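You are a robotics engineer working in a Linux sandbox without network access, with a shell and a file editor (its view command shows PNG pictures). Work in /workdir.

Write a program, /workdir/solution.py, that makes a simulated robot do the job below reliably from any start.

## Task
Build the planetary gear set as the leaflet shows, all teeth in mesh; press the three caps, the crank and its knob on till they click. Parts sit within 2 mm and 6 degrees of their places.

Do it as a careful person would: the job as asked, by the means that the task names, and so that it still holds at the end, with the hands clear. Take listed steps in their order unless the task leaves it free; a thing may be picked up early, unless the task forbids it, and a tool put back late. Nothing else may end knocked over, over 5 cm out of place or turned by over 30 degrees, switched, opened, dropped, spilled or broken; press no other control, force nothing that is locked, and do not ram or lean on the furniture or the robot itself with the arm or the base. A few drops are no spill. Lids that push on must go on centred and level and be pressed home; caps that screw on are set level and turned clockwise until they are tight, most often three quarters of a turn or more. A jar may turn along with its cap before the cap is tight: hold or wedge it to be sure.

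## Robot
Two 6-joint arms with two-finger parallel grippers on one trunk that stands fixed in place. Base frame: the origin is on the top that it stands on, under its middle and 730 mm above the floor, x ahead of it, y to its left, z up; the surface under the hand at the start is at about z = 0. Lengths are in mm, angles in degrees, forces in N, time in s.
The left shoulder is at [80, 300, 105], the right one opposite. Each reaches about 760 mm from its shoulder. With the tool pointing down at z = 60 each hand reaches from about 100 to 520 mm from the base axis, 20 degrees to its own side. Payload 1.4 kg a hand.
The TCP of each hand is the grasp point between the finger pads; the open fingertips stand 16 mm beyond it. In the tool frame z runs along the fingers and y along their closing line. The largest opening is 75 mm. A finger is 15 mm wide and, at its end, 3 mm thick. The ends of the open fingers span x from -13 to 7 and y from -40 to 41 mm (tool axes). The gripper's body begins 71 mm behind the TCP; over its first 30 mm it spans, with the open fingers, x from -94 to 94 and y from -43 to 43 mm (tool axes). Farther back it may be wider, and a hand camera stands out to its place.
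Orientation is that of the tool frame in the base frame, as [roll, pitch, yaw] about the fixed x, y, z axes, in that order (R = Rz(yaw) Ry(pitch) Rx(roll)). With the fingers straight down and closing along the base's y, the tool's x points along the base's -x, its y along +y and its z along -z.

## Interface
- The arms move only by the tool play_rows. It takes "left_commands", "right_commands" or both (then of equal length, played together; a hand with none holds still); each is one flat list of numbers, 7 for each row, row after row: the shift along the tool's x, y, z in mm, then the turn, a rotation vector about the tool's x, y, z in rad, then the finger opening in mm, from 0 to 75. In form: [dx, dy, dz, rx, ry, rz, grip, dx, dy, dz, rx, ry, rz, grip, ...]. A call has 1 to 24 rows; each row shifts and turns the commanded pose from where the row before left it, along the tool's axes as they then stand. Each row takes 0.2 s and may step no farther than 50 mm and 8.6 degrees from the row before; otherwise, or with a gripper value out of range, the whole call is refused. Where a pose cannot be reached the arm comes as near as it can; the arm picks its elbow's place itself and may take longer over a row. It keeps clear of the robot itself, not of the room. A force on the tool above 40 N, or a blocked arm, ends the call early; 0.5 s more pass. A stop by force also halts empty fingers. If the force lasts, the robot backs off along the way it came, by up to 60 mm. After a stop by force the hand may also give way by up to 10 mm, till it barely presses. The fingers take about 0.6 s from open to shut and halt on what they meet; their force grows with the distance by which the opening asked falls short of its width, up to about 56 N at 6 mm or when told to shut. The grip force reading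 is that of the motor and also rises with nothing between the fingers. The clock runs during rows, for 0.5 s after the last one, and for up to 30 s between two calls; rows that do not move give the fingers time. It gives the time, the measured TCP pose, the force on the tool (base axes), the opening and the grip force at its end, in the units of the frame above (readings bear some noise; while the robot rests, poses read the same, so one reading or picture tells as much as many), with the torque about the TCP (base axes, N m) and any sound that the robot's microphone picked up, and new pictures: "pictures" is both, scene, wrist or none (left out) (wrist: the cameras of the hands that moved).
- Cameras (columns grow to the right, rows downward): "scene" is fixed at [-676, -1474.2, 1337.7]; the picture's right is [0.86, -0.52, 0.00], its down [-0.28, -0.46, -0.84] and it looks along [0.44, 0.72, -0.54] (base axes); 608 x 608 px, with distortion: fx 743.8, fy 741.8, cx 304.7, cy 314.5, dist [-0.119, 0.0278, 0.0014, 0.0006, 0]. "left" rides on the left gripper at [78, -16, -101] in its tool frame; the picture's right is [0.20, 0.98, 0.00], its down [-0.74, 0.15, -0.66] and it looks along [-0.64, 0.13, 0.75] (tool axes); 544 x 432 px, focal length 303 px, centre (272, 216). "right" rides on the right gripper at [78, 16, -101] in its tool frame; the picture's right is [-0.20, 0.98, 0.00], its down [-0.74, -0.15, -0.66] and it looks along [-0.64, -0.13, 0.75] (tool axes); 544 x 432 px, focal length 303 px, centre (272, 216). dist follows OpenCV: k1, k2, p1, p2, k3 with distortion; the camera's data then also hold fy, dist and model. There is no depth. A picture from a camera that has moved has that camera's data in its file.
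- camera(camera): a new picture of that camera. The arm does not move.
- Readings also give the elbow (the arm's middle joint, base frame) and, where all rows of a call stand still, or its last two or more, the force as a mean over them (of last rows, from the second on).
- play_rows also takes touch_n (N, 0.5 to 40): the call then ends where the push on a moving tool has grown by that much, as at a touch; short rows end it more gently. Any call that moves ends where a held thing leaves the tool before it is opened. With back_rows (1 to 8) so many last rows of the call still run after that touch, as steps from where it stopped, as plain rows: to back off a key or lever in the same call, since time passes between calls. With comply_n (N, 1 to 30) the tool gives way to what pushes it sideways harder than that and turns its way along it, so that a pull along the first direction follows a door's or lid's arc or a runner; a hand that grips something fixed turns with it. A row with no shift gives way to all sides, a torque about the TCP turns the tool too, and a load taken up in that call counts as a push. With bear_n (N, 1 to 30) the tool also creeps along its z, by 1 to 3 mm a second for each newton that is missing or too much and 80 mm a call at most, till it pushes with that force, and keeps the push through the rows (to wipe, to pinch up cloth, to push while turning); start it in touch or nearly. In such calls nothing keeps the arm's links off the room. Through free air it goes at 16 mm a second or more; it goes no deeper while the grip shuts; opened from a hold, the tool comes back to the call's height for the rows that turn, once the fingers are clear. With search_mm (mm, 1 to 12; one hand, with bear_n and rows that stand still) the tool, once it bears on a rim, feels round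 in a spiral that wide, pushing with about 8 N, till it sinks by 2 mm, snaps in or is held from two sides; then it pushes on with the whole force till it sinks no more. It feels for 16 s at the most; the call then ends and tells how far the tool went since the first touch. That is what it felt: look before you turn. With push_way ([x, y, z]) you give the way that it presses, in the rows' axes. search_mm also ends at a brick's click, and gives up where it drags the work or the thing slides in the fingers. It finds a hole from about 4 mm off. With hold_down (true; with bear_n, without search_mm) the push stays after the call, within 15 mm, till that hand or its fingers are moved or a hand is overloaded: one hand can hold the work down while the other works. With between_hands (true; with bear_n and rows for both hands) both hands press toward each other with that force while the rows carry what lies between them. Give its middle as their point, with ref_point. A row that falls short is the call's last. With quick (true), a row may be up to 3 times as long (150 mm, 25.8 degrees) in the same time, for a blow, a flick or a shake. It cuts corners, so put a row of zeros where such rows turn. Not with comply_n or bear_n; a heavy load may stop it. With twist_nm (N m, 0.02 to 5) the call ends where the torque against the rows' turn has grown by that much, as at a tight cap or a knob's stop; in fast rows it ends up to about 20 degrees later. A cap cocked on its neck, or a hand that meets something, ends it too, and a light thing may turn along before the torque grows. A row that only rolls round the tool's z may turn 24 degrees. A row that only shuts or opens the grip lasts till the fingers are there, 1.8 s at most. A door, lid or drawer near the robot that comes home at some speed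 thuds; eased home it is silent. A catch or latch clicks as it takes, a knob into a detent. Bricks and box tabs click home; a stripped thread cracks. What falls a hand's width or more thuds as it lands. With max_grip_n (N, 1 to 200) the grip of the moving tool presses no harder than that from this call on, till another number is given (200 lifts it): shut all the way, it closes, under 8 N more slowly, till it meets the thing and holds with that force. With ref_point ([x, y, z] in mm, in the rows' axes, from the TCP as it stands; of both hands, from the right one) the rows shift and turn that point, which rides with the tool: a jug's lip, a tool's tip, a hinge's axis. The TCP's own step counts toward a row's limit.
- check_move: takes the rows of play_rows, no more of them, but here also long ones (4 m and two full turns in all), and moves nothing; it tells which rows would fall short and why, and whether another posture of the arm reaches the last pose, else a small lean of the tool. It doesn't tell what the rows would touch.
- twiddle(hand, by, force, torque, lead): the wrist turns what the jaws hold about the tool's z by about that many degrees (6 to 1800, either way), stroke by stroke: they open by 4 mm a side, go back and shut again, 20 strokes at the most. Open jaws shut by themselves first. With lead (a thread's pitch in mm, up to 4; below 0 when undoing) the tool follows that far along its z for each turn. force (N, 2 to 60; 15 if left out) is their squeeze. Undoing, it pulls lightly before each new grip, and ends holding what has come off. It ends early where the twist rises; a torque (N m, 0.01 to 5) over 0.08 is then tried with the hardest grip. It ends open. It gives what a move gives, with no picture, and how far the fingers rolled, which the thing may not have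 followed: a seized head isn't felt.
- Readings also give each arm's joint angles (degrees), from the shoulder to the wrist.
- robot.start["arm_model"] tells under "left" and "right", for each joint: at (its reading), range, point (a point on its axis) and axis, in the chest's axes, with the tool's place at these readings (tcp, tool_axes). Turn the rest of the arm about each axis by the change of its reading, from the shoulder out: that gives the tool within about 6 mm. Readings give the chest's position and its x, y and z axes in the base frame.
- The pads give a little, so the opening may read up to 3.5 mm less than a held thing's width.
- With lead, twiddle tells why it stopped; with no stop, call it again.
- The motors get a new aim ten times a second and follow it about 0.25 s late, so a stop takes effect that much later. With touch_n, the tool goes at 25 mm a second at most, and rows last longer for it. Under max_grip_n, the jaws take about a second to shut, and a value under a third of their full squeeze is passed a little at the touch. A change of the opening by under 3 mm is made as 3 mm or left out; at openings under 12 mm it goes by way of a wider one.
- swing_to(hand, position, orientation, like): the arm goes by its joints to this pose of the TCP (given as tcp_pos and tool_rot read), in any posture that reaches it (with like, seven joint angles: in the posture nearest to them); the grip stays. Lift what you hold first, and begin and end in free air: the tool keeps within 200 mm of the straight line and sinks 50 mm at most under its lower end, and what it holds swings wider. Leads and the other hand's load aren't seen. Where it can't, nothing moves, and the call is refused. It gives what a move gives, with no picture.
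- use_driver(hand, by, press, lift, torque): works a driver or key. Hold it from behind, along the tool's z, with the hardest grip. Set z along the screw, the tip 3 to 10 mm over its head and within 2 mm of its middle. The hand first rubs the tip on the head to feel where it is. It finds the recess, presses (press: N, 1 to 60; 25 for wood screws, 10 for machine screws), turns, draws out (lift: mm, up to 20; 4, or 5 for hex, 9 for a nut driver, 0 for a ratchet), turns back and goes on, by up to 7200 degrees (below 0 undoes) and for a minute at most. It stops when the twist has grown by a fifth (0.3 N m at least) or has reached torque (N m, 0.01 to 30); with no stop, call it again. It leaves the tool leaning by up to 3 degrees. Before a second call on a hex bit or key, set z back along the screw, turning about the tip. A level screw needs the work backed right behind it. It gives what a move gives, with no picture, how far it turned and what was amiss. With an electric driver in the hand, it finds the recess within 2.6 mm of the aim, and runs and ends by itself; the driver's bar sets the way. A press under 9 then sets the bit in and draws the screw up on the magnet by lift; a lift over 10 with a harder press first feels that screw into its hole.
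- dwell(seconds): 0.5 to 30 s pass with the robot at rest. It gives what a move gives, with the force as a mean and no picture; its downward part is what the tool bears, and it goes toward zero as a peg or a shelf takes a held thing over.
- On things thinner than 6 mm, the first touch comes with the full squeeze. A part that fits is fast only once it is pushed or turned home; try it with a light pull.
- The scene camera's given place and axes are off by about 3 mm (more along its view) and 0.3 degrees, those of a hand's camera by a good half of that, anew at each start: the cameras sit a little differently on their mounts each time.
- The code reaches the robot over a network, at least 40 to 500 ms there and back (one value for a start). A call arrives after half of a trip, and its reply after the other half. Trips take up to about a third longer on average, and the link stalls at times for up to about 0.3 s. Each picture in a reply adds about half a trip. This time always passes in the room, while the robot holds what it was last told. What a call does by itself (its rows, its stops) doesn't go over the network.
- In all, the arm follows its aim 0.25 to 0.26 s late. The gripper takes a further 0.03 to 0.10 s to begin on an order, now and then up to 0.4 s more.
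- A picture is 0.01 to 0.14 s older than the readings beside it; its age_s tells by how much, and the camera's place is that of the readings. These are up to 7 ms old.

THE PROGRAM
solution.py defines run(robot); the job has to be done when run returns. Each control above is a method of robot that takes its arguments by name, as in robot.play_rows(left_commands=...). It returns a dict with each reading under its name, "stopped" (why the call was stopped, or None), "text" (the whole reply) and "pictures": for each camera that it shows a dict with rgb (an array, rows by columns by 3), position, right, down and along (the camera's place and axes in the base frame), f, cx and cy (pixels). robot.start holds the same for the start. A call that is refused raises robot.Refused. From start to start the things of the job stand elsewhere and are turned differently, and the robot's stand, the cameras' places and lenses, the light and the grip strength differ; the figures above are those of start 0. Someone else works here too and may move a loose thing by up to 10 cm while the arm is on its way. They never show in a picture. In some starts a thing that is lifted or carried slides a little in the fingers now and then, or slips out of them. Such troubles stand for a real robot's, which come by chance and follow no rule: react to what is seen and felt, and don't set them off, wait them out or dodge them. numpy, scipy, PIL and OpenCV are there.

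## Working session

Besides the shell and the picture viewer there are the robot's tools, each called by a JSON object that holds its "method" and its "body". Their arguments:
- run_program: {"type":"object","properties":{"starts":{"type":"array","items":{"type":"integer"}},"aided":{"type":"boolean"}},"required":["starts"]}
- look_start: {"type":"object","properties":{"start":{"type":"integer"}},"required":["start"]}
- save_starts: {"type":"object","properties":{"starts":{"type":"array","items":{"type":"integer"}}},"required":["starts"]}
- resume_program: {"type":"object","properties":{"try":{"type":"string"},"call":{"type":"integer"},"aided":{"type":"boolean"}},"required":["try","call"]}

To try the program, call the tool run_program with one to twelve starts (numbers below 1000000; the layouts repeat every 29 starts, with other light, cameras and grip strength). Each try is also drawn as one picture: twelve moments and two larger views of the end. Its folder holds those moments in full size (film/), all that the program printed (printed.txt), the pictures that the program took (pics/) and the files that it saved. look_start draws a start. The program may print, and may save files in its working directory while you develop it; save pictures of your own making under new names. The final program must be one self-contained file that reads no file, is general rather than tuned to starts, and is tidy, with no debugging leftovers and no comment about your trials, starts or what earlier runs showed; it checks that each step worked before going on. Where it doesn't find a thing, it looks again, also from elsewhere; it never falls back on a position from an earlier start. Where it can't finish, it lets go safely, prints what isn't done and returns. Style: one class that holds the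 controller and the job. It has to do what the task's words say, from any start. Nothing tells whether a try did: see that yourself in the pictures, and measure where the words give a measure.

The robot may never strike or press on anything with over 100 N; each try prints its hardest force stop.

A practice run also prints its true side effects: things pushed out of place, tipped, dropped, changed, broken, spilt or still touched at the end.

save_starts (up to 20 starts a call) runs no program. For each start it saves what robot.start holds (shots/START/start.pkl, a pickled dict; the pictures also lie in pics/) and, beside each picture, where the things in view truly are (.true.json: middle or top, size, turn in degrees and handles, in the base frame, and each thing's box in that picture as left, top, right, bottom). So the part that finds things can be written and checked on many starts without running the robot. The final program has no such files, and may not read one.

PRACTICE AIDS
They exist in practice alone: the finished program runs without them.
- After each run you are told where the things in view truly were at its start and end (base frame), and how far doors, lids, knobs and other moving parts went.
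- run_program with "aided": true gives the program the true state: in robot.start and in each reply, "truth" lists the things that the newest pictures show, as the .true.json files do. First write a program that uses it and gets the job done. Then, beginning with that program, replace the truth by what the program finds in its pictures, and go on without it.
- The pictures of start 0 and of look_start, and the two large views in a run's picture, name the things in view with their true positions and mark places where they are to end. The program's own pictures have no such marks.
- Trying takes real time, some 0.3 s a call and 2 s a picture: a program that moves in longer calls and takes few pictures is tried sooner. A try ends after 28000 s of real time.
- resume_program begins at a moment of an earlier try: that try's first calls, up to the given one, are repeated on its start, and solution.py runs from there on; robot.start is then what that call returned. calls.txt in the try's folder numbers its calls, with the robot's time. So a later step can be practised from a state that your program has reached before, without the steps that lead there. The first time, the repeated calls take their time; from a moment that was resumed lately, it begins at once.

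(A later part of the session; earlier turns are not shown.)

```bash
cd /workdir && cat src/d_arm.py src/e_job.py
```

```text
# ---------------------------------------------------------------- the arms

SIDES = {"left": 1, "right": -1}
LOWEST = np.array([-148, -88, 24, -88, 2, -118.0])
HIGHEST = np.array([173, 118, 175, 88, 178, 118.0])
STIFFNESS = np.array([80, 80, 80, 10, 10, 10]) * 1000 * np.pi / 180  # N mm per degree
WRIST = np.array([-44, 0, -166.3])
# What the readings miss: six joint offsets, four joints' sag in degrees per N m, the shift and lean of the stand.
ERROR_SPREAD = np.array([1, 1, 1, 3, 3, 3, 0.1, 0.15, 0.6, 0.5, 1.5, 1.5, 1.5, 0.3, 1])
# A finger's sections: z, back, front and thickness, in the tool's axes.
FINGER = np.array([(-71, -60, 9, 24), (-44.5, -47, 7.7, 19.3), (-13, -26.8, 7, 6.9), (8, -11.8, 6.8, 3.5),
                   (12.2, -7, 7.5, 2), (15, -4.7, 5.2, 1.7)])


def chain(side, joints):
    """The joints' places and axes, and the tool's pose."""
    links = [shift(60, 300 * side, 105) @ spin(2, -side * joints[0]), shift(20) @ spin(1, joints[1]),
             shift(z=264) @ spin(1, joints[2] - 90), shift(245, 0, 60) @ spin(1, joints[3] - 90),
             shift(z=-74) @ spin(0, side * (joints[4] - 90)), spin(2, side * joints[5])]
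    frames = np.array(list(accumulate(links, np.matmul)))
    axes = frames[np.arange(6), :3, [2, 1, 1, 1, 0, 2]] * np.array([-side, 1, 1, 1, side, side])[:, None]
    return frames[:, :3, 3], axes, frames[5] @ pose(WRIST) @ DOWN


def joints_for(side, tools):
    """The joint angles for one tool pose or many; NaN where the arm is too short."""
    x, y, z = np.moveaxis(tools[..., :3, 3] + tools[..., :3, :3] @ WRIST - [60, 300 * side, 105], -1, 0)
    bearing = np.arctan2(y, x)
    cos, sin = np.cos(bearing)[..., None], np.sin(bearing)[..., None]
    link = tools[..., :3, :3] * [-1, 1, -1]
    ahead, across = cos * link[..., 0, :] + sin * link[..., 1, :], cos * link[..., 1, :] - sin * link[..., 0, :]
    pitch = np.arctan2(ahead[..., 2], link[..., 2, 2])
    out, up = np.hypot(x, y) - 20 + 74 * np.sin(pitch), z + 74 * np.cos(pitch)
    forearm = math.hypot(245, 60)
    bend = (out ** 2 + up ** 2 - 264 ** 2 - forearm ** 2) / (2 * 264 * forearm)
    bend = np.arccos(np.where(np.abs(bend) <= 1, bend, np.nan))
    shoulder = np.arctan2(out, up) - np.arctan2(forearm * np.sin(bend), 264 + forearm * np.cos(bend))
    elbow = bend + math.atan2(60, 245)
    return np.degrees(np.stack([-side * bearing, shoulder, elbow, pitch + np.pi - shoulder - elbow,
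                                np.pi / 2 - side * np.arcsin(np.clip(across[..., 2], -1, 1)),
                                side * np.arctan2(across[..., 0], across[..., 1])], -1))


def bending(side, joints):
    """How the first ten of an arm's errors turn its joints in this posture."""
    places, axes, tool = chain(side, joints)
    centres = np.vstack([(places[1:4] + places[2:5]) / 2, places[4], apply(tool, [-35, 0, -100])])
    weights = np.array([1.47, 0.98, 0.47, 0.4, 0.9])[:, None] * [0, 0, -9.81e-3]
    torques = [np.cross(centres[j - 1:] - places[j], weights[j - 1:]).sum(axis=0) @ axes[j] for j in range(1, 5)]
    return np.c_[np.eye(6), np.eye(6)[:, 1:5] * torques]


def fingers(opening):
    return solid(*[loft(*[(box(back, front, *sorted([way * opening / 2, way * (opening / 2 + thick)])), z)
                          for z, back, front, thick in FINGER]) for way in (1, -1)], spacing=2)


def finger_balls(narrow, wide):
    """Balls (x, y, z, radius) on the skin of the room that the fingers take between two openings."""
    balls = []
    for z in (15.3, 12, 8, 2, -5, -13, -24, -36, -50):
        back, front, thick = (np.interp(z, FINGER[:, 0], FINGER[:, k]) for k in (1, 2, 3))
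        balls += [(x, way * y, z, 0 if z > -10 else 2) for x in np.linspace(back, front, 3 if z > 10 else 4)
                  for y in (narrow / 2, wide / 2 + thick) for way in (1, -1)]
    return np.array(balls)


def body_balls(side):
    """Balls that fill the gripper's body, its camera and the wrist."""
    rail = [(x, y, -83, 13) for x in (-82, -45, -5) for y in (-45, 0, 45)]
    return np.array(rail + [(-44, 0, -115, 45), (-44, 0, -166, 48), (87, -18 * side, -112, 24),
                            (45, -10 * side, -115, 18)], float)


def distances(points, posts):
    """How far each point is from the nearest post; below zero inside one."""
    x, y, z = np.moveaxis(points[..., None].astype(np.float32), -2, 0)
    posts = posts.astype(np.float32)
    beside = np.abs(np.hypot(x - posts[:, 0], y - posts[:, 1]) - posts[:, 2]) - posts[:, 3]
    above = z - posts[:, 4]
    return np.where(np.minimum(beside, above) > 0, np.hypot(beside, above), np.maximum(beside, above)).min(axis=-1)


# ---------------------------------------------------------------- the job

LIFT, GAPE, SLACKEN = 45.0, 14.0, 6.0
RELAY_COST, PATIENCE = 6, 18
SIDEWAYS = np.array([0.5, 0.5, 0, 0.5, 0.5, 0.5])
CELL, GRID_START, GRID_SIZE = 8.0, np.array([-80, -720, 0]), (112, 181, 42)
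# The robot's own mast, shoulders and foot plates.
ROBOT_POSTS = np.array(discs([(0, 0)], 60, 800) + discs([(60, 300), (60, -300)], 66, 220)
                       + discs([(60, y) for y in (-370, -230, 230, 370)], 45, 20), float)
LOW_AIR = (0, 0, 0, 2000, 32)
# How far a part may be from where it is expected: before the calibration, after it, and in a close look.
ROUGH, FAIR, FINE = (20, 20, 12, 3, 3, 15), (8, 8, 3, 1.2, 1.2, 15), (4, 4, 0.4, 0.25, 0.25, 8)
# Postures to look from: distance and bearing from the shoulder (outward above zero), the hand's turn, the opening.
OUTLOOKS = [(300, 12, 0, 75), (335, -15, 0, 0), (335, -42, 0, 0), (270, -66, 0, 0), (200, -42, 0, 75),
            (170, -50, -40, 75), (135, -8, 0, 0), (170, 20, 25, 75), (230, 35, 0, 75)]
PARKING = (230, 35)
# Where a part that misses its pin is set down next: along the line of sight, and across it.
PECKS = np.array([(0, 0), (-1.3, 0), (1.3, 0), (0, 1.2), (0, -1.2), (-2.6, 0), (2.6, 0), *circle(2.4, 4, start=45)])


class Setback(Exception):
    """A step did not work out; the job may go on from a new look."""


class Lost(Setback):
    """Something has to be looked for all over the table."""


class Awkward(Setback):
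    """The part has to be gripped anew."""


class GearBuilder:
    """Surveys the table, then fetches, fits and checks the parts one by one."""

    def __init__(self, robot):
        self.robot = robot
        self.arms = [Record(name=name, side=side, errors=np.zeros(len(ERROR_SPREAD)), stand=np.eye(4), grip=75.0,
                            held=None, parked=False) for name, side in SIDES.items()]
        self.take_readings(robot.start)
        for arm in self.arms:
            arm.aim = arm.read
            arm.mount = inverse(arm.read) @ camera_pose(robot.start["pictures"][arm.name])
        self.base, self.mat = None, Record(pose=np.eye(4))
        self.loose, self.fitted, self.sightings, self.shunned = [], [], [], []
        self.room = np.full(GRID_SIZE, 500.0)
        self.surveys, self.clicks, self.trued = 0, 0, False

    # ------------------------------------------------------------ moving

    def take_readings(self, reply):
        self.reply = reply
        for arm in self.arms:
            rotation = Rotation.from_euler("xyz", reply[f"{arm.name}_tool_rot"], degrees=True).as_matrix()
            arm.read, arm.opening = pose(reply[f"{arm.name}_tcp_pos"], rotation), reply[f"{arm.name}_opening"]
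            arm.force = np.array(reply[f"{arm.name}_wrist_force"])

    def tool(self, arm, joints=None):
        """Where the tool truly is, now or at these joint readings."""
        joints = joints_for(arm.side, arm.read) if joints is None else joints
        return arm.stand @ chain(arm.side, joints + bending(arm.side, joints) @ arm.errors[:10])[2]

    def joints_to_read(self, arm, tool):
        """The joint readings at which the tool is truly at this pose."""
        joints = true = joints_for(arm.side, inverse(arm.stand) @ tool)
        if np.isnan(true).any():
            raise Setback(f"a pose is beyond the {arm.name} arm")
        for _ in range(2):
            joints = true - bending(arm.side, joints) @ arm.errors[:10]
        return joints

    def play(self, arm, path):
        """Moves the arm's aim through poses, given as they would read; tells why it stopped, if it did."""
        rows = []
        for before, after in zip([arm.aim] + path, path):
            step = offset(after, before)
            count = math.ceil(max(np.linalg.norm(step[:3]) / 40, np.linalg.norm(step[3:]) / 8, 1))
            for k in range(count):
                row = inverse(nudged(before, step * k / count)) @ nudged(before, step * (k + 1) / count)
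                rows.append(np.r_[row[:3, 3], np.radians(turn_vector(row)), arm.grip])
        arm.aim = path[-1]
        for first in range(0, len(rows), 24):
            commands = {f"{arm.name}_commands": np.concatenate(rows[first:first + 24]).tolist()}
            try:
                self.take_readings(self.robot.play_rows(**commands))
            except self.robot.Refused as refusal:
                arm.aim = arm.read
                return str(refusal)
            self.clicks += any(sound in self.reply["text"] for sound in ("snap", "click"))
            if self.reply["stopped"] or "out of reach" in self.reply["text"]:
                arm.aim = arm.read
                return self.reply["stopped"] or "out of reach"
        return None

    def glide(self, arm, tool, stride=10.0, lasting=0.0):
        """Moves the tool straight to a true pose, allowing for the share of the present lag that will last."""
        goal = chain(arm.side, self.joints_to_read(arm, tool))[2]
        step = offset(nudged(goal, lasting * offset(arm.aim, arm.read)), arm.aim)
        count = math.ceil(max(np.linalg.norm(step[:3]) / stride, np.linalg.norm(step[3:]) / 4, 1))
        return self.play(arm, [nudged(arm.aim, step * (k + 1) / count) for k in range(count)])

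    def settle(self, arm, tool, tolerance=0.5):
        """Corrects the lag of the soft joints until the tool is at a true pose; backs off from what is in the way.

        A share of each lag is taken to be lasting, so that the aim comes to be where the arm rests.
        """
        sag = np.zeros(6)
        for count in range(15):
            step = offset(tool, self.tool(arm))
            if math.hypot(*step[:2]) < tolerance and abs(step[2]) < 2 * tolerance and np.linalg.norm(step[3:]) < 0.6:
                return
            if count > 9 and np.linalg.norm(step[:3]) < 0.5 * (count - 8):
                return
            if self.glide(arm, tool, lasting=0.6 if count < 4 else 0.35):
                sag = np.zeros(6)
                break
            lag = offset(arm.read, arm.aim)
            if np.linalg.norm((sag + lag)[:3]) > 12 or arm.force[2] > 9 and (sag + lag)[2] > 5:
                break
            arm.aim, sag = nudged(arm.aim, 0.12 * lag), sag + 0.12 * lag
        arm.aim = nudged(arm.aim, -sag)
        self.glide(arm, shift(z=8) @ self.tool(arm))
        raise Setback(f"something is in the way of the {arm.name} hand")

    def set_grip(self, arm, opening):
        arm.grip = float(np.clip(opening, 0, 75))
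        self.play(arm, [arm.aim])

    def press(self, arm, force):
        """Pushes straight down with the fingertips and eases off again; the soft joints are the spring."""
        joints = joints_for(arm.side, arm.read)
        places, axes, tool = chain(arm.side, joints)
        torques = -force * np.cross(axes, apply(tool, [0, 0, 13]) - places)[:, 2]
        strain = np.clip(joints + 1.06 * torques / STIFFNESS, LOWEST + 1, HIGHEST - 1) - joints
        path = [chain(arm.side, joints + share * strain)[2] for share in np.linspace(0.2, 1, int(force / 2.5))]
        if not self.play(arm, path + path[-1:] * 3):
            self.play(arm, path[-2::-2] + path[:1])
            self.play(arm, [arm.read])

    def rise(self, arm, height):
        """Lifts the tool straight up, as far toward that height as the arm allows."""
        goals = [shift(z=share * height) @ self.tool(arm) for share in (1, 0.8, 0.6, 0.4, 0.2)]
        for goal in goals:
            if self.margins(arm, goal).min() > 1:
                self.glide(arm, goal, 8, SIDEWAYS)
                return

    def travel(self, arm, joints):
        """Takes the arm to these joint readings by the lowest way that is clear; the other arm parks first."""
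        for other in self.arms:
            if other is not arm and self.surveys:
                self.park(other)
        arm.parked = False
        ends, posts = (joints_for(arm.side, arm.read), joints), np.vstack([self.posts(arm.held), LOW_AIR])
        wanted = min(14, *self.clearance(arm, ends, posts) - 1)
        routes = [np.array(start + end[::-1]) for start in self.ways_out(arm, ends[0])
                  for end in self.ways_out(arm, ends[1])]
        lengths = [np.cumsum(np.r_[0, np.abs(np.diff(route, axis=0) * [1.3, 1.3, 1.3, 1, 1, 0.7]).max(axis=1) + 1e-6])
                   for route in routes]
        best, best_gap = None, -np.inf
        for route, length in sorted(zip(routes, lengths), key=lambda pair: pair[1][-1]):
            count = math.ceil(length[-1] / (2.6 if arm.held else 3.4)) + 1
            share = np.arange(1, count + 1) / count
            along = length[-1] * (share - 0.4 * np.sin(2 * np.pi * share) / (2 * np.pi))
            postures = np.array([np.interp(along, length, column) for column in route.T]).T
            gap = self.clearance(arm, postures, posts).min()
            if gap > best_gap:
                best, best_gap = postures, gap
            if gap >= wanted:
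                break
        stopped = self.play(arm, [chain(arm.side, posture)[2] for posture in best])
        if stopped:
            self.shunned.append((arm, self.tool(arm, joints)))
            raise Setback(f"the {arm.name} arm did not get there ({stopped})")
        lag = offset(arm.read, arm.aim)
        astray = np.linalg.norm(lag * [1, 1, 1, 3, 3, 3]) > 9 and abs(arm.force[2]) < 6
        arm.aim = nudged(arm.aim, (0.9 if astray else 0.3) * lag)

    def ways_out(self, arm, joints):
        """Ways from a posture up into free air, as lists of postures."""
        ways = [[joints]]
        higher = joints_for(arm.side, shift(z=30) @ chain(arm.side, joints)[2])
        if np.all((higher > LOWEST + 1) & (higher < HIGHEST - 1)):
            ways.append([joints, higher])
        drawn_in = np.r_[joints[0], 0, 93, 80, 90, joints[5]]
        return ways + [ways[-1] + [ways[-1][-1] + share * (drawn_in - ways[-1][-1])] for share in (0.25, 0.55, 1)]

    def outlook(self, arm, distance, bearing, yaw=0):
        """The joint readings that hold the hand high over the table, its camera looking down and ahead."""
        x, y = circle(distance, 1, 60, 300, bearing)[0]
        tool = tool_at(x, arm.side * y, min(160, 120 + distance / 5), arm.side * (bearing + yaw), distance / 28 - 5)
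        return joints_for(arm.side, tool)

    def park(self, arm):
        if not arm.parked:
            arm.parked = True
            self.travel(arm, self.outlook(arm, *PARKING))
            arm.parked = True

    def oversee(self, arms, part):
        """Takes the handiest of these arms to where its camera has a part in full view; tells which."""
        tools = np.array([tool_at(*middle_of(part)[:2], height, yaw, pitch) @ shift(aside)
                          for height in (100, 135) for aside in (-15, 70)
                          for yaw in range(0, 360, 15) for pitch in (-10, 0, 10, 20, 30)])
        tools = tools[self.gaps(tools, np.vstack([finger_balls(0, 75), body_balls(0)]), ROBOT_POSTS)[1] > 15]
        costs = np.array([self.effort(arm, tools, (0, 75), 0, self.posts(arm.held)) + 3 * arm.parked
                          + np.linalg.norm(tools[:, :3, 3] - middle_of(part), axis=1) / 10 for arm in arms])
        if not np.isfinite(costs).any():
            raise Lost(f"no hand can have a close look at the {part.kind.name}")
        hand, index = np.unravel_index(np.argmin(costs), costs.shape)
        arm = arms[hand]
        arm.grip = arm.grip if arm.held else 75.0
        self.travel(arm, self.joints_to_read(arm, tools[index]))
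        return arm

    # ------------------------------------------------------------ keeping clear

    def posts(self, without=None):
        parts = [self.base] * (self.base is not None) + self.fitted + self.loose
        return np.vstack([ROBOT_POSTS] + [posts_of(part.kind, self.place_of(part))
                                          for part in parts if part is not without])

    def place_of(self, part):
        return self.base.pose @ part.seat if any(part is other for other in self.fitted) else part.pose

    def gaps(self, tools, balls, posts):
        """For each tool pose, how far the balls stay from the table and the posts, and from all else."""
        points = np.einsum("nij,bj->nbi", tools[:, :3, :3], balls[:, :3]) + tools[:, None, :3, 3]
        low, high = points.min(axis=(0, 1))[:2], points.max(axis=(0, 1))[:2]
        reach = (posts[:, 2] + posts[:, 3] + balls[:, 3].max() + 30)[:, None]
        near = np.all((posts[:, :2] > low - reach) & (posts[:, :2] < high + reach), axis=1)
        hard = np.minimum(points[..., 2], distances(points, posts[near]) if near.any() else np.inf)
        soft = ndimage.map_coordinates(self.room, np.moveaxis((points - GRID_START) / CELL, -1, 0), order=1,
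                                       mode="nearest")
        return (hard - balls[:, 3]).min(axis=1), (soft - balls[:, 3]).min(axis=1)

    def clearance(self, arm, postures, posts):
        """How far the hand and its load stay from everything, in each of these postures."""
        balls = [finger_balls(*sorted([arm.opening, max(arm.grip, arm.opening * (arm.held is not None))])),
                 body_balls(arm.side)]
        if arm.held:
            points = arm.held.kind.shape.points
            balls.append(np.pad(apply(arm.in_hand, points[::max(1, len(points) // 70)]), ((0, 0), (0, 1))))
        return np.minimum(*self.gaps(np.array([self.tool(arm, posture) for posture in postures]),
                                     np.vstack(balls), posts))

    def margins(self, arm, tools):
        """How far each joint stays from its ends at these true tool poses."""
        joints = joints_for(arm.side, inverse(arm.stand) @ tools) - arm.errors[:6]
        return np.nan_to_num(np.minimum(joints - LOWEST, HIGHEST - joints), nan=-99)

    def effort(self, arm, tools, openings, lift, posts):
        """The cost of working at each tool pose, coming from so far above it; infinite where it can't be done."""
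        shape, tools = tools.shape[:-2], tools.reshape(-1, 4, 4)
        margins = np.minimum(self.margins(arm, tools), self.margins(arm, shift(z=lift) @ tools))
        usable = (margins.min(axis=1) > 2.5) & (np.abs(tools[:, 2, 1]) < 0.15) & (tools[:, 2, 2] < -0.3)
        cost, tools = np.full(len(tools), np.inf), tools[usable]
        if len(tools):
            tips, tips_room = self.gaps(tools, finger_balls(*openings), posts)
            body, body_room = self.gaps(tools, body_balls(arm.side), posts)
            room = np.minimum(tips_room, body_room)
            total = ((np.degrees(np.arccos(np.minimum(-tools[:, 2, 2], 1))) / 22) ** 2
                     + 4 * ramp((margins[usable] * [1, 1, 1, 2.5, 1, 1]).min(axis=1), 16, 2) ** 2
                     + 2 * ramp(tips, 3, 0.5) ** 2 + 6 * ramp(body, 22, 2) ** 2 + (np.maximum(22 - room, 0) / 7) ** 2)
            for other, tool in self.shunned:
                apart = (np.linalg.norm(tools[:, :3, 3] - tool[:3, 3], axis=1) / 80
                         + np.linalg.norm(tools[:, :3, :3] - tool[:3, :3], axis=(1, 2)) / 0.9)
                total += 5 * (other is arm) * ramp(apart, 1.5, 0.5)
            cost[usable] = np.where((tips > 0.3) & (body > 2) & (room > -22), total, np.inf)
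        return cost.reshape(shape)

    # ------------------------------------------------------------ looking

    def look(self, arm):
        """A picture from a hand that has come to rest, with the joint readings that belong to it."""
        self.take_readings(self.robot.dwell(seconds=0.5))
        view = develop(self.robot.camera(camera=arm.name)["pictures"][arm.name])
        view.arm, view.joints, view.opening = arm, joints_for(arm.side, arm.read), arm.opening
        self.aim(view)
        return view

    def aim(self, view):
        """Gives a view its pose by the newest calibration, and the mask of what the hand hides in it."""
        view.tool = self.tool(view.arm, view.joints)
        view.pose = view.tool @ view.arm.mount
        mask = cover(view, fingers(view.opening), view.tool)
        view.hand = grown(mask, 5)
        view.hand[250:] = grown(mask, 15)[250:]
        view.hand[325:] = 1
        view.hidden = view.hand
        if view.arm.held:
            load = cover(view, view.arm.held.kind.shape, view.tool @ view.arm.in_hand)
            view.hidden = np.maximum(view.hand, grown(load, 5))

    def calibrate_mount(self, arm, views):
        """Finds how the camera truly sits on the hand, from the fingers' outlines."""
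        steps = []
        for view in views:
            hand = Record(shape=fingers(view.opening), colour="finger")
            below = np.zeros_like(view.hidden)
            below[290:] = 1
            fit = match(view, [member(hand, below)], view.tool, (2, 2, 2, 0.2, 0.2, 0.2), (10, 6, 4, 2.5, 2, 2))
            if fit and fit.share > 0.5 and view.opening > 50:
                steps.append(offset(inverse(fit.pose) @ view.pose, arm.mount))
        if steps:
            arm.mount = nudged(arm.mount, np.median(steps, axis=0))
```

```bash
cd /workdir && cat src/g_do.py
```

```text
    # ------------------------------------------------------------ planning

    def on_base(self, kind):
        return [part.seat for part in self.fitted if part.kind is kind]

    def seats(self, kind):
        """Where the next part of this kind may sit, in the base's axes.

        The crank goes on so that it stands over a cap, which backs it while the knob is pressed on.
        """
        pins = [pin for pin in PINS if all(math.dist(pin, seat[:2, 3]) > 10 for seat in self.on_base(kind))]
        if kind is PLANET:
            return [shift(*pin, PLATE) @ spin(2, 15 + 3 * wrap(heading(self.on_base(RING)[0]), 10)) for pin in pins]
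        if kind is SUN:
            phases = [np.exp(12j * math.radians(15 - heading(seat))) for seat in self.on_base(PLANET)]
            return [shift(z=PLATE) @ spin(2, np.angle(sum(phases), deg=True) / 12)]
        if kind is CAP:
            return [shift(*pin, 29.7) for pin in pins]
        if kind is CRANK:
            ways = heading(self.on_base(SUN)[0]) + np.arange(0, 360, 90)
            return [shift(z=42) @ spin(2, min(ways, key=lambda way: abs(wrap(way, 120))))]
        if kind is KNOB:
            return [self.on_base(CRANK)[0] @ shift(CRANK_REACH, 0, 9)]
        return [shift(z=PLATE if kind is RING else 20.5)]

    def top(self):
        """The height of all that stands on the base."""
        return max([36.0] + [apply(part.seat, part.kind.shape.points)[:, 2].max() for part in self.fitted])

    def hover(self, seat):
        """How high over its seat a part is clear of the set."""
        return self.top() + 15 - seat[2, 3]

    def table_effort(self, arm, part, tools):
        width = part.kind.width
        return self.effort(arm, tools, (width, width + GAPE), LIFT, self.posts(part))

    def seat_effort(self, arm, part, seat, tools):
        """The cost of fitting a part with these tool poses; a flat line of sight tells little of its place."""
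        kind, tools = part.kind, shift(z=part.kind.release) @ tools
        flatness = -tools[..., 2, :3] @ unit(arm.mount[:3, 3])
        return (self.effort(arm, tools, (kind.width, kind.width + SLACKEN), self.hover(seat) - kind.release,
                            self.posts(part)) + (np.maximum(flatness + 0.7, 0) / 0.17) ** 2)

    def free_rests(self, part):
        """Poses on free spots of the table where a part could be put down, as an array of spots by turns."""
        kind = part.kind
        spots = np.array([(x, y, 40) for x in range(200, 441, 40) for y in range(-240, 361, 60)], float)
        radius = np.linalg.norm((kind.shape.points - kind.middle)[:, :2], axis=1).max()
        room = np.minimum(distances(spots * [1, 1, 0], self.posts(part)),
                          self.room[tuple(((spots - GRID_START) / CELL).astype(int).T)]) - radius
        spots = spots[np.argsort(-np.minimum(room, 60) + np.hypot(*(spots[:, :2] - [300, 0]).T) / 20)[:14]]
        rest = kind.rests[0] if tilt(part.pose) > 135 else at_rest(kind, part.pose)
        turned = [spin(2, yaw) @ shift(*-apply(rest, kind.middle)[:2]) @ rest
                  for yaw in range(0, 360 if tilt(rest) > 45 else max(kind.period, 1), 30)]
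        return np.array([shift(x, y) @ np.array(turned) for x, y, _ in spots])

    def plan(self, kind):
        """Chooses the part, the arm and the grip; and a place to put it down, if no one grip will do."""
        parts = [part for part in self.loose if part.kind is kind]
        if not parts or not self.base:
            raise Lost(f"the {kind.name if self.base else 'base'} is not to be seen")
        takes = np.array([[self.table_effort(arm, part, part.pose @ kind.grips) for arm in self.arms]
                          for part in parts])
        gives = np.array([np.min([self.seat_effort(arm, parts[0], seat, self.base.pose @ seat @ kind.grips)
                                  for seat in self.seats(kind)], axis=(0, 1)) for arm in self.arms])
        gives[:, kind.widths != kind.width] = np.inf
        onward, rests = gives, None
        if (takes + gives[:, None]).min() > takes.min() + gives.min() + RELAY_COST or takes.min() == np.inf:
            part = parts[np.argmin(takes.min(axis=(1, 2, 3)))]
            rests = self.free_rests(part)
            stops = np.array([np.concatenate([self.table_effort(arm, part, spot[:, None, None] @ kind.grips)
                                              for spot in rests]).min(axis=1) for arm in self.arms])
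            for _ in range(2):
                relays = stops + RELAY_COST + (stops + onward[:, None]).min(axis=(0, 2))[:, None]
                onward = np.minimum(gives, relays.min(axis=1))
        total = takes + onward[:, None]
        which, hand, copy, variant = np.unravel_index(np.argmin(total), total.shape)
        if total.min() == np.inf:
            raise Lost(f"no hand can take the {kind.name} to its place")
        direct = gives[hand, variant] <= onward[hand, variant]
        rest = None if direct else rests.reshape(-1, 4, 4)[np.argmin(relays[hand, :, variant])]
        return parts[which], self.arms[hand], kind.grips[copy, variant], kind.widths[variant], rest

    # ------------------------------------------------------------ picking and putting down

    def find(self, arm, part):
        """Looks for a loose part under the hand; tells how far it lies from where it was expected."""
        kind, expected = part.kind, part.pose
        view = self.inspect(arm)
        seen = any(part is other for other in view.seen)
        there = seen or filled(view, kind, part.pose) > 0.5
        fits = detect(view, kind, FAIR) if not there or len(kind.rests) > 1 else []
        places = [at_rest(kind, fit.pose) for fit in fits if fit.score > 0.6 and self.is_clear(kind, fit.pose, part)]
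        place = min(places, key=lambda place: math.dist(place[:3, 3], expected[:3, 3]), default=None)
        if place is not None and (not there or abs(place[2, 2] ** 2 - expected[2, 2] ** 2) > 0.5):
            part.pose, part.mark, seen = nearest_copy(kind, place, expected, twins=True), None, False
            part.evidence = 0 * part.evidence
        elif not there:
            self.drop_record(part)
            raise Lost(f"the {kind.name} is no longer there")
        if not seen:
            self.fix_part(view, part, part.pose)
        if not kind.period:
            part.pose = nearest_copy(kind, part.pose, expected)
        return np.linalg.norm(offset(part.pose, expected) * [1, 1, 1, 0.6, 0.6, 0.6])

    def pick(self, arm, part, grip, width):
        """Takes a loose part; tells False if it lies otherwise than planned, so that a new plan is due."""
        kind = part.kind
        arm.grip = kind.width + GAPE
        self.travel(arm, self.joints_to_read(arm, shift(z=LIFT) @ part.pose @ grip))
        for height in (LIFT, 14, 0):
            if height < LIFT:
                self.descend(arm, shift(z=height) @ part.pose @ grip)
            try:
                moved = self.find(arm, part)
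            except Lost:
                self.rise(arm, LIFT - height)
                raise
            if moved > (20, 8, 4)[(LIFT, 14, 0).index(height)]:
                self.rise(arm, LIFT - height)
                return False
        self.settle(arm, part.pose @ grip, 0.7)
        self.set_grip(arm, 0)
        if not -4.5 < arm.opening - width < 2:
            self.set_grip(arm, kind.width + GAPE)
            self.rise(arm, LIFT)
            raise Setback(f"the fingers did not close on the {kind.name}")
        step = offset(inverse(self.tool(arm)) @ part.pose @ grip, np.eye(4)) * [1, 0, 1, 0, 1, 0]
        arm.held, arm.in_hand, part.mark = part, nudged(np.eye(4), step) @ inverse(grip), None
        arm.gripped, arm.width, arm.misses = arm.in_hand, width, 0
        self.rise(arm, LIFT)
        self.check_hold(arm)
        self.inspect(arm)
        return True

    def descend(self, arm, tool):
        """Goes down to a true pose, with a care for anything in the way."""
        self.settle(arm, shift(z=self.tool(arm)[2, 3] - tool[2, 3]) @ tool, 1.2)
        while self.tool(arm)[2, 3] - tool[2, 3] > 18:
            self.settle(arm, shift(z=self.tool(arm)[2, 3] - tool[2, 3] - 14) @ tool, 2)
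        self.settle(arm, tool, 0.8)

    def check_hold(self, arm):
        part = arm.held
        if arm.opening < arm.width - 4.6:
            arm.held = None
            self.drop_record(part)
            raise Lost(f"the {part.kind.name} slipped out of the fingers")

    def let_go(self, arm):
        part, arm.held = arm.held, None
        part.pose = self.tool(arm) @ arm.in_hand
        self.set_grip(arm, part.kind.width + SLACKEN)

    def withdraw(self, arm):
        """Lifts the fingers clear of the set."""
        lowest = apply(self.tool(arm), finger_balls(0, arm.opening)[:, :3])[:, 2].min()
        self.rise(arm, max(self.top() + 10 - lowest, 5))

    def put_down(self, arm, rests):
        """Puts the held part on the table, in the easiest of these poses."""
        part = arm.held
        tools = np.concatenate([copies(part.kind, rest) for rest in rests]) @ inverse(arm.in_hand)
        tools = np.array([shift(z=drop) @ tools for drop in (0, 3, 7, 12)])
        costs = self.table_effort(arm, part, tools) + [[0], [15], [30], [45]]
        if costs.min() == np.inf:
            raise Setback(f"the {part.kind.name} cannot be put down there")
        tool = tools[np.unravel_index(np.argmin(costs), costs.shape)]
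        self.travel(arm, self.joints_to_read(arm, shift(z=LIFT) @ tool))
        self.check_hold(arm)
        self.inspect(arm)
        self.descend(arm, shift(z=3) @ tool)
        self.glide(arm, shift(z=-0.5) @ tool)
        self.let_go(arm)
        self.rise(arm, LIFT)
        part.pose = at_rest(part.kind, part.pose)

    # ------------------------------------------------------------ fitting

    def choose_seat(self, arm):
        """The seat, in the base's axes, that the held part gets to most easily."""
        part = arm.held
        options = [(cost, copy) for seat in self.seats(part.kind) for cost, copy in zip(
            self.seat_effort(arm, part, seat, self.base.pose @ copies(part.kind, seat) @ inverse(arm.in_hand)),
            copies(part.kind, seat))]
        cost, seat = min(options, key=lambda option: option[0])
        if cost == np.inf or arm.width != part.kind.width:
            raise Awkward(f"the {part.kind.name} cannot be fitted as it is held")
        return seat

    def over(self, arm, seat, height):
        """The tool pose that holds the load so high over its seat."""
        return shift(z=height) @ self.base.pose @ seat @ inverse(arm.in_hand)

    def view_set(self, arm):
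        """A view of the set from where the hand is; if it doesn't show there, looks for it from above."""
        view = self.inspect(arm)
        if any(part is self.base for part in view.seen):
            return view
        if not self.search_set(view):
            blind = (arm, self.tool(arm))
            view = self.inspect(self.oversee([arm], self.base))
            if any(part is self.base for part in view.seen):
                self.shunned.append(blind)
                raise Setback("the set was out of view")
            if not self.search_set(view):
                raise Lost("the set is not to be seen")
        raise Setback("the set has been moved")

    def line_up(self, arm):
        """Brings the held part just over the place where it starts to fit; gives its seat."""
        kind = arm.held.kind
        for _ in range(4):
            seat = self.choose_seat(arm)
            self.travel(arm, self.joints_to_read(arm, self.over(arm, seat, self.hover(seat))))
            self.check_hold(arm)
            self.view_set(arm)
            seat = self.choose_seat(arm) if self.astray(arm, seat) > 15 else self.nearest_seat(kind, seat)
            if self.astray(arm, seat) < 15:
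                break
        else:
            raise Setback(f"the {kind.name} does not come over its place")
        self.descend(arm, self.over(arm, seat, kind.entry + 3.5))
        for tolerance in (1.2, 1.6, 2.5, 4):
            self.view_set(arm)
            seat = self.nearest_seat(kind, seat)
            astray = self.astray(arm, seat)
            self.settle(arm, self.over(arm, seat, kind.entry + 2.5), 0.35)
            if astray < tolerance:
                self.check_hold(arm)
                return seat
        raise Setback(f"the {kind.name} does not line up")

    def nearest_seat(self, kind, seat):
        options = np.concatenate([copies(kind, other) for other in self.seats(kind)])
        return min(options, key=lambda option: np.linalg.norm(offset(option, seat)))

    def astray(self, arm, seat):
        step = offset(self.tool(arm) @ arm.in_hand, self.base.pose @ seat)
        return np.linalg.norm(step * [1, 1, 0, 0.4, 0.4, 0.4])

    def height_over(self, arm, seat):
        return (self.tool(arm) @ arm.in_hand - self.base.pose @ seat)[2, 3]

    def sink(self, arm, seat):
        """Lowers the held part toward its seat till it is down or stops; tells how high it still is.

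        The aim runs 6 mm ahead of the soft arm at most, which pushes with some 4 N.
        """
        end, height = arm.held.kind.release, np.inf
        while end + 1 < self.height_over(arm, seat) < height - 1.2:
            height = self.height_over(arm, seat)
            self.glide(arm, self.over(arm, seat, max(end - 2, height - 6)), 2.5, SIDEWAYS)
        return self.height_over(arm, seat)

    def lower(self, arm, seat):
        """Works the held part onto its seat; tells if it went on.

        Where it lands beside its pin, it is lifted and set down a little aside; where teeth meet, it is turned.
        """
        kind = arm.held.kind
        sight = spin(2, heading(inverse(self.base.pose) @ self.tool(arm)))[:2, :2]
        for count, aside in enumerate(PECKS @ sight.T):
            spot = shift(*aside) @ seat
            if count:
                self.glide(arm, self.over(arm, spot, kind.entry + 2.5), 2.5)
                self.settle(arm, self.over(arm, spot, kind.entry + 2.5))
            height = self.sink(arm, spot)
            for angle in () if kind.clicks else (4, 8, 12, 15):
                if kind.release + 1.5 < height < kind.entry - 3 or kind is RING and height > 1.8 and not count:
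                    self.wiggle(arm, self.base.pose @ spot @ shift(z=height), angle / 3 if kind is RING else angle)
                    height = self.sink(arm, spot)
            if height < (3.8 if kind.clicks else kind.entry - 2.5):
                break
        self.play(arm, [nudged(arm.read, offset(arm.aim, arm.read) / 4)])
        return height < (3.8 if kind.clicks else min(kind.release + 3, kind.entry - 2.5))

    def wiggle(self, arm, axis, angle):
        """Turns the tool to and fro about a part's axis, and stirs it a little."""
        centre = pose((arm.read @ inverse(self.tool(arm)) @ axis)[:3, 3])
        self.play(arm, [centre @ shift(*circle(1.5 * math.sin(math.pi * k / 18) ** 0.5, 1, start=40 * k)[0])
                        @ spin(2, angle * math.sin(math.pi * k / 9)) @ inverse(centre) @ arm.aim
                        for k in range(1, 18)] + [arm.aim])

    def fit_in(self, arm):
        """Puts the held part on its seat, presses it home if it clicks, and lets go."""
        part, kind = arm.held, arm.held.kind
        seat, clicks = self.line_up(arm), self.clicks
        self.base.mark = None
        if not self.lower(arm, seat):
            self.shunned.append((arm, self.tool(arm)))
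            self.rise(arm, self.hover(seat) - self.height_over(arm, seat))
            arm.misses += 1
            raise (Setback if arm.misses < 2 else Awkward)(f"the {kind.name} did not go on")
        for force in (20, 28):
            if kind.clicks and self.clicks == clicks:
                self.press(arm, force)
        self.let_go(arm)
        self.drop_record(part)
        part.seat = part.home = seat
        part.clicked, part.sure, part.presses = self.clicks > clicks, False, 0
        self.fitted.append(part)
        self.withdraw(arm)

    # ------------------------------------------------------------ checking and mending

    def watch_set(self):
        """A close view of the set from above, by the hand that is there or can get there."""
        for arm in self.arms:
            tool = self.tool(arm)
            if math.dist(tool[:2, 3], self.base.pose[:2, 3]) < 75 and tool[2, 2] < -0.75:
                return self.view_set(arm)
        return self.view_set(self.oversee(self.arms, self.base))

    def rise_over_seat(self, view, part):
        """How far the highest side of a part's foot stands over its seat; None if it is not there at all."""
        seat = self.base.pose @ part.seat
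        fits = [match(view, [member(part.kind, view.hidden)], shift(z=height) @ seat, (0.3, 0.3, 6, 1.5, 1.5, 8),
                      expected=seat) for height in np.arange(0, part.kind.entry + 3, 4)]
        fit = max((fit for fit in fits if fit), key=lambda fit: fit.count, default=None)
        if not fit or fit.share < 0.45:
            return None
        radius = np.abs(part.kind.shape.points[:, 1]).max()
        return (fit.pose - seat)[2, 3] + radius * math.sin(math.radians(tilt(inverse(seat) @ fit.pose)))

    def check_seat(self, part):
        """Looks how the newest part sits, and presses on it if it is not home."""
        kind, view = part.kind, self.watch_set()
        height = self.rise_over_seat(view, part)
        if height is None:
            view = self.view_set(self.oversee(self.arms, self.base))
            height = self.rise_over_seat(view, part)
        if height is None and filled(view, kind, self.base.pose @ part.seat) < (0.15 if part.clicked else 0.4):
            self.fitted.pop()
            raise Lost(f"the {kind.name} is not in its place")
        height = np.clip(0 if height is None else height, 0, kind.entry + 3)
        if part.clicked or height < 1.6 and (not kind.clicks or part.presses >= 3):
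            part.sure = True
        else:
            self.press_on(part, height)

    def reach_for(self, part, opening, tools, height, angle=0.0):
        """Brings a hand to a height over the easiest of these poses on a fitted part; gives the arm and that pose.

        The pose must still be within reach when the part has gone round the set's axis by the angle.
        """
        posts, lift = self.posts(part), self.hover(part.seat) - 5
        costs = np.array([sum(self.effort(arm, self.base.pose @ spin(2, way) @ part.seat @ tools, (opening, opening),
                                          lift, posts) for way in (0, angle)) + 6 * arm.parked for arm in self.arms])
        if costs.min() == np.inf:
            raise Setback(f"no hand can get at the {part.kind.name}")
        hand, *index = np.unravel_index(np.argmin(costs), costs.shape)
        arm, tool = self.arms[hand], tools[tuple(index)]
        arm.grip = opening
        self.travel(arm, self.joints_to_read(arm, self.on_part(part, tool, lift)))
        self.view_set(arm)
        self.descend(arm, self.on_part(part, tool, height + 2))
        self.view_set(arm)
        self.settle(arm, self.on_part(part, tool, height))
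        self.base.mark = None
        return arm, tool

    def on_part(self, part, tool, lift=0.0):
        return shift(z=lift) @ self.base.pose @ part.seat @ tool

    def press_on(self, part, height):
        """Presses on top of a part with the empty fingers."""
        part.presses += 1
        arm, tool = self.reach_for(part, *part.kind.thumbs, height + 3)
        clicks = self.clicks
        self.glide(arm, self.on_part(part, tool, height - 4), 2.5)
        if part.kind.clicks:
            self.press(arm, 28 if part.presses == 1 else 35)
        else:
            self.glide(arm, self.on_part(part, tool, -3), 2.5)
            self.wiggle(arm, self.base.pose @ part.seat, 8)
        part.clicked |= self.clicks > clicks
        self.withdraw(arm)

    def crank_error(self):
        """The turn that takes the crank to where the leaflet has it: a quarter turn before a pin."""
        return -wrap(heading(self.on_base(CRANK)[0]) + 90, 120)

    def turn_crank(self):
        """Turns the crank by its knob to where the leaflet has it; that also proves the mesh."""
        knob = self.fitted[-1]
        arm, _ = self.reach_for(knob, KNOB.width + 10, grips(24, [(0, 0, 14)], (0,), range(-20, 41, 10), 11), 0,
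                                self.crank_error())
        self.set_grip(arm, 0)
        try:
            for _ in range(3):
                angle, start = self.crank_error(), inverse(self.base.pose) @ self.tool(arm)
                if abs(angle) < 1.5:
                    break
                for share in np.linspace(0, 1, math.ceil(abs(angle) / 10) + 1)[1:]:
                    self.glide(arm, self.base.pose @ spin(2, share * angle) @ start, 2, SIDEWAYS)
                x, y, _ = apply(inverse(self.base.pose) @ self.tool(arm) @ inverse(start), knob.seat[:3, 3])
                self.turn_train(wrap(math.degrees(math.atan2(y, x)) - heading(knob.seat)))
                self.inspect(arm)
        finally:
            self.set_grip(arm, KNOB.width + 10)
            self.withdraw(arm)

    # ------------------------------------------------------------ the whole job

    def next_step(self):
        """Does what comes next for the part whose turn it is."""
        if self.fitted and not self.fitted[-1].sure:
            self.check_seat(self.fitted[-1])
        elif len(self.fitted) == len(STEPS):
            self.watch_set()
            self.trued = abs(self.crank_error()) < 3
            if not self.trued:
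                self.turn_crank()
        elif not any(arm.held for arm in self.arms):
            part, arm, grip, width, rest = self.plan(STEPS[len(self.fitted)])
            if self.pick(arm, part, grip, width) and rest is not None:
                self.put_down(arm, [rest])
        else:
            arm = next(arm for arm in self.arms if arm.held)
            try:
                self.fit_in(arm)
            except Awkward:
                self.put_down(arm, self.free_rests(arm.held).reshape(-1, 4, 4))
                raise

    def done(self):
        return sum(part.sure for part in self.fitted)

    def build(self):
        """Works through the steps; gives up after many tries in a row that bring no part home."""
        tries, lost = 0, not self.surveys
        while not self.trued and tries < PATIENCE:
            done = self.done()
            try:
                if lost:
                    self.survey()
                lost = False
                self.next_step()
            except Setback as setback:
                print(f"Setback: {setback}.")
                lost = lost or isinstance(setback, Lost)
            tries = 0 if self.done() > done else tries + 1

    def finish(self):
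        """Puts down what is still held, takes the hands away and tells how far the job got."""
        for arm in self.arms:
            with suppress(Setback):
                if arm.held:
                    self.put_down(arm, self.free_rests(arm.held).reshape(-1, 4, 4))
            if arm.held:
                self.let_go(arm)
            with suppress(Setback):
                self.park(arm)
        missing = [part.kind.name for part in self.fitted if not part.sure or part.kind.clicks and not part.clicked]
        missing += [kind.name for kind in STEPS[len(self.fitted):]]
        missing += [] if missing or self.trued else ["turning the crank to its place"]
        print(f"Not done: {', '.join(missing)}." if missing else "The gear set is built.")


def run(robot):
    builder = GearBuilder(robot)
    try:
        builder.build()
    finally:
        builder.finish()
```

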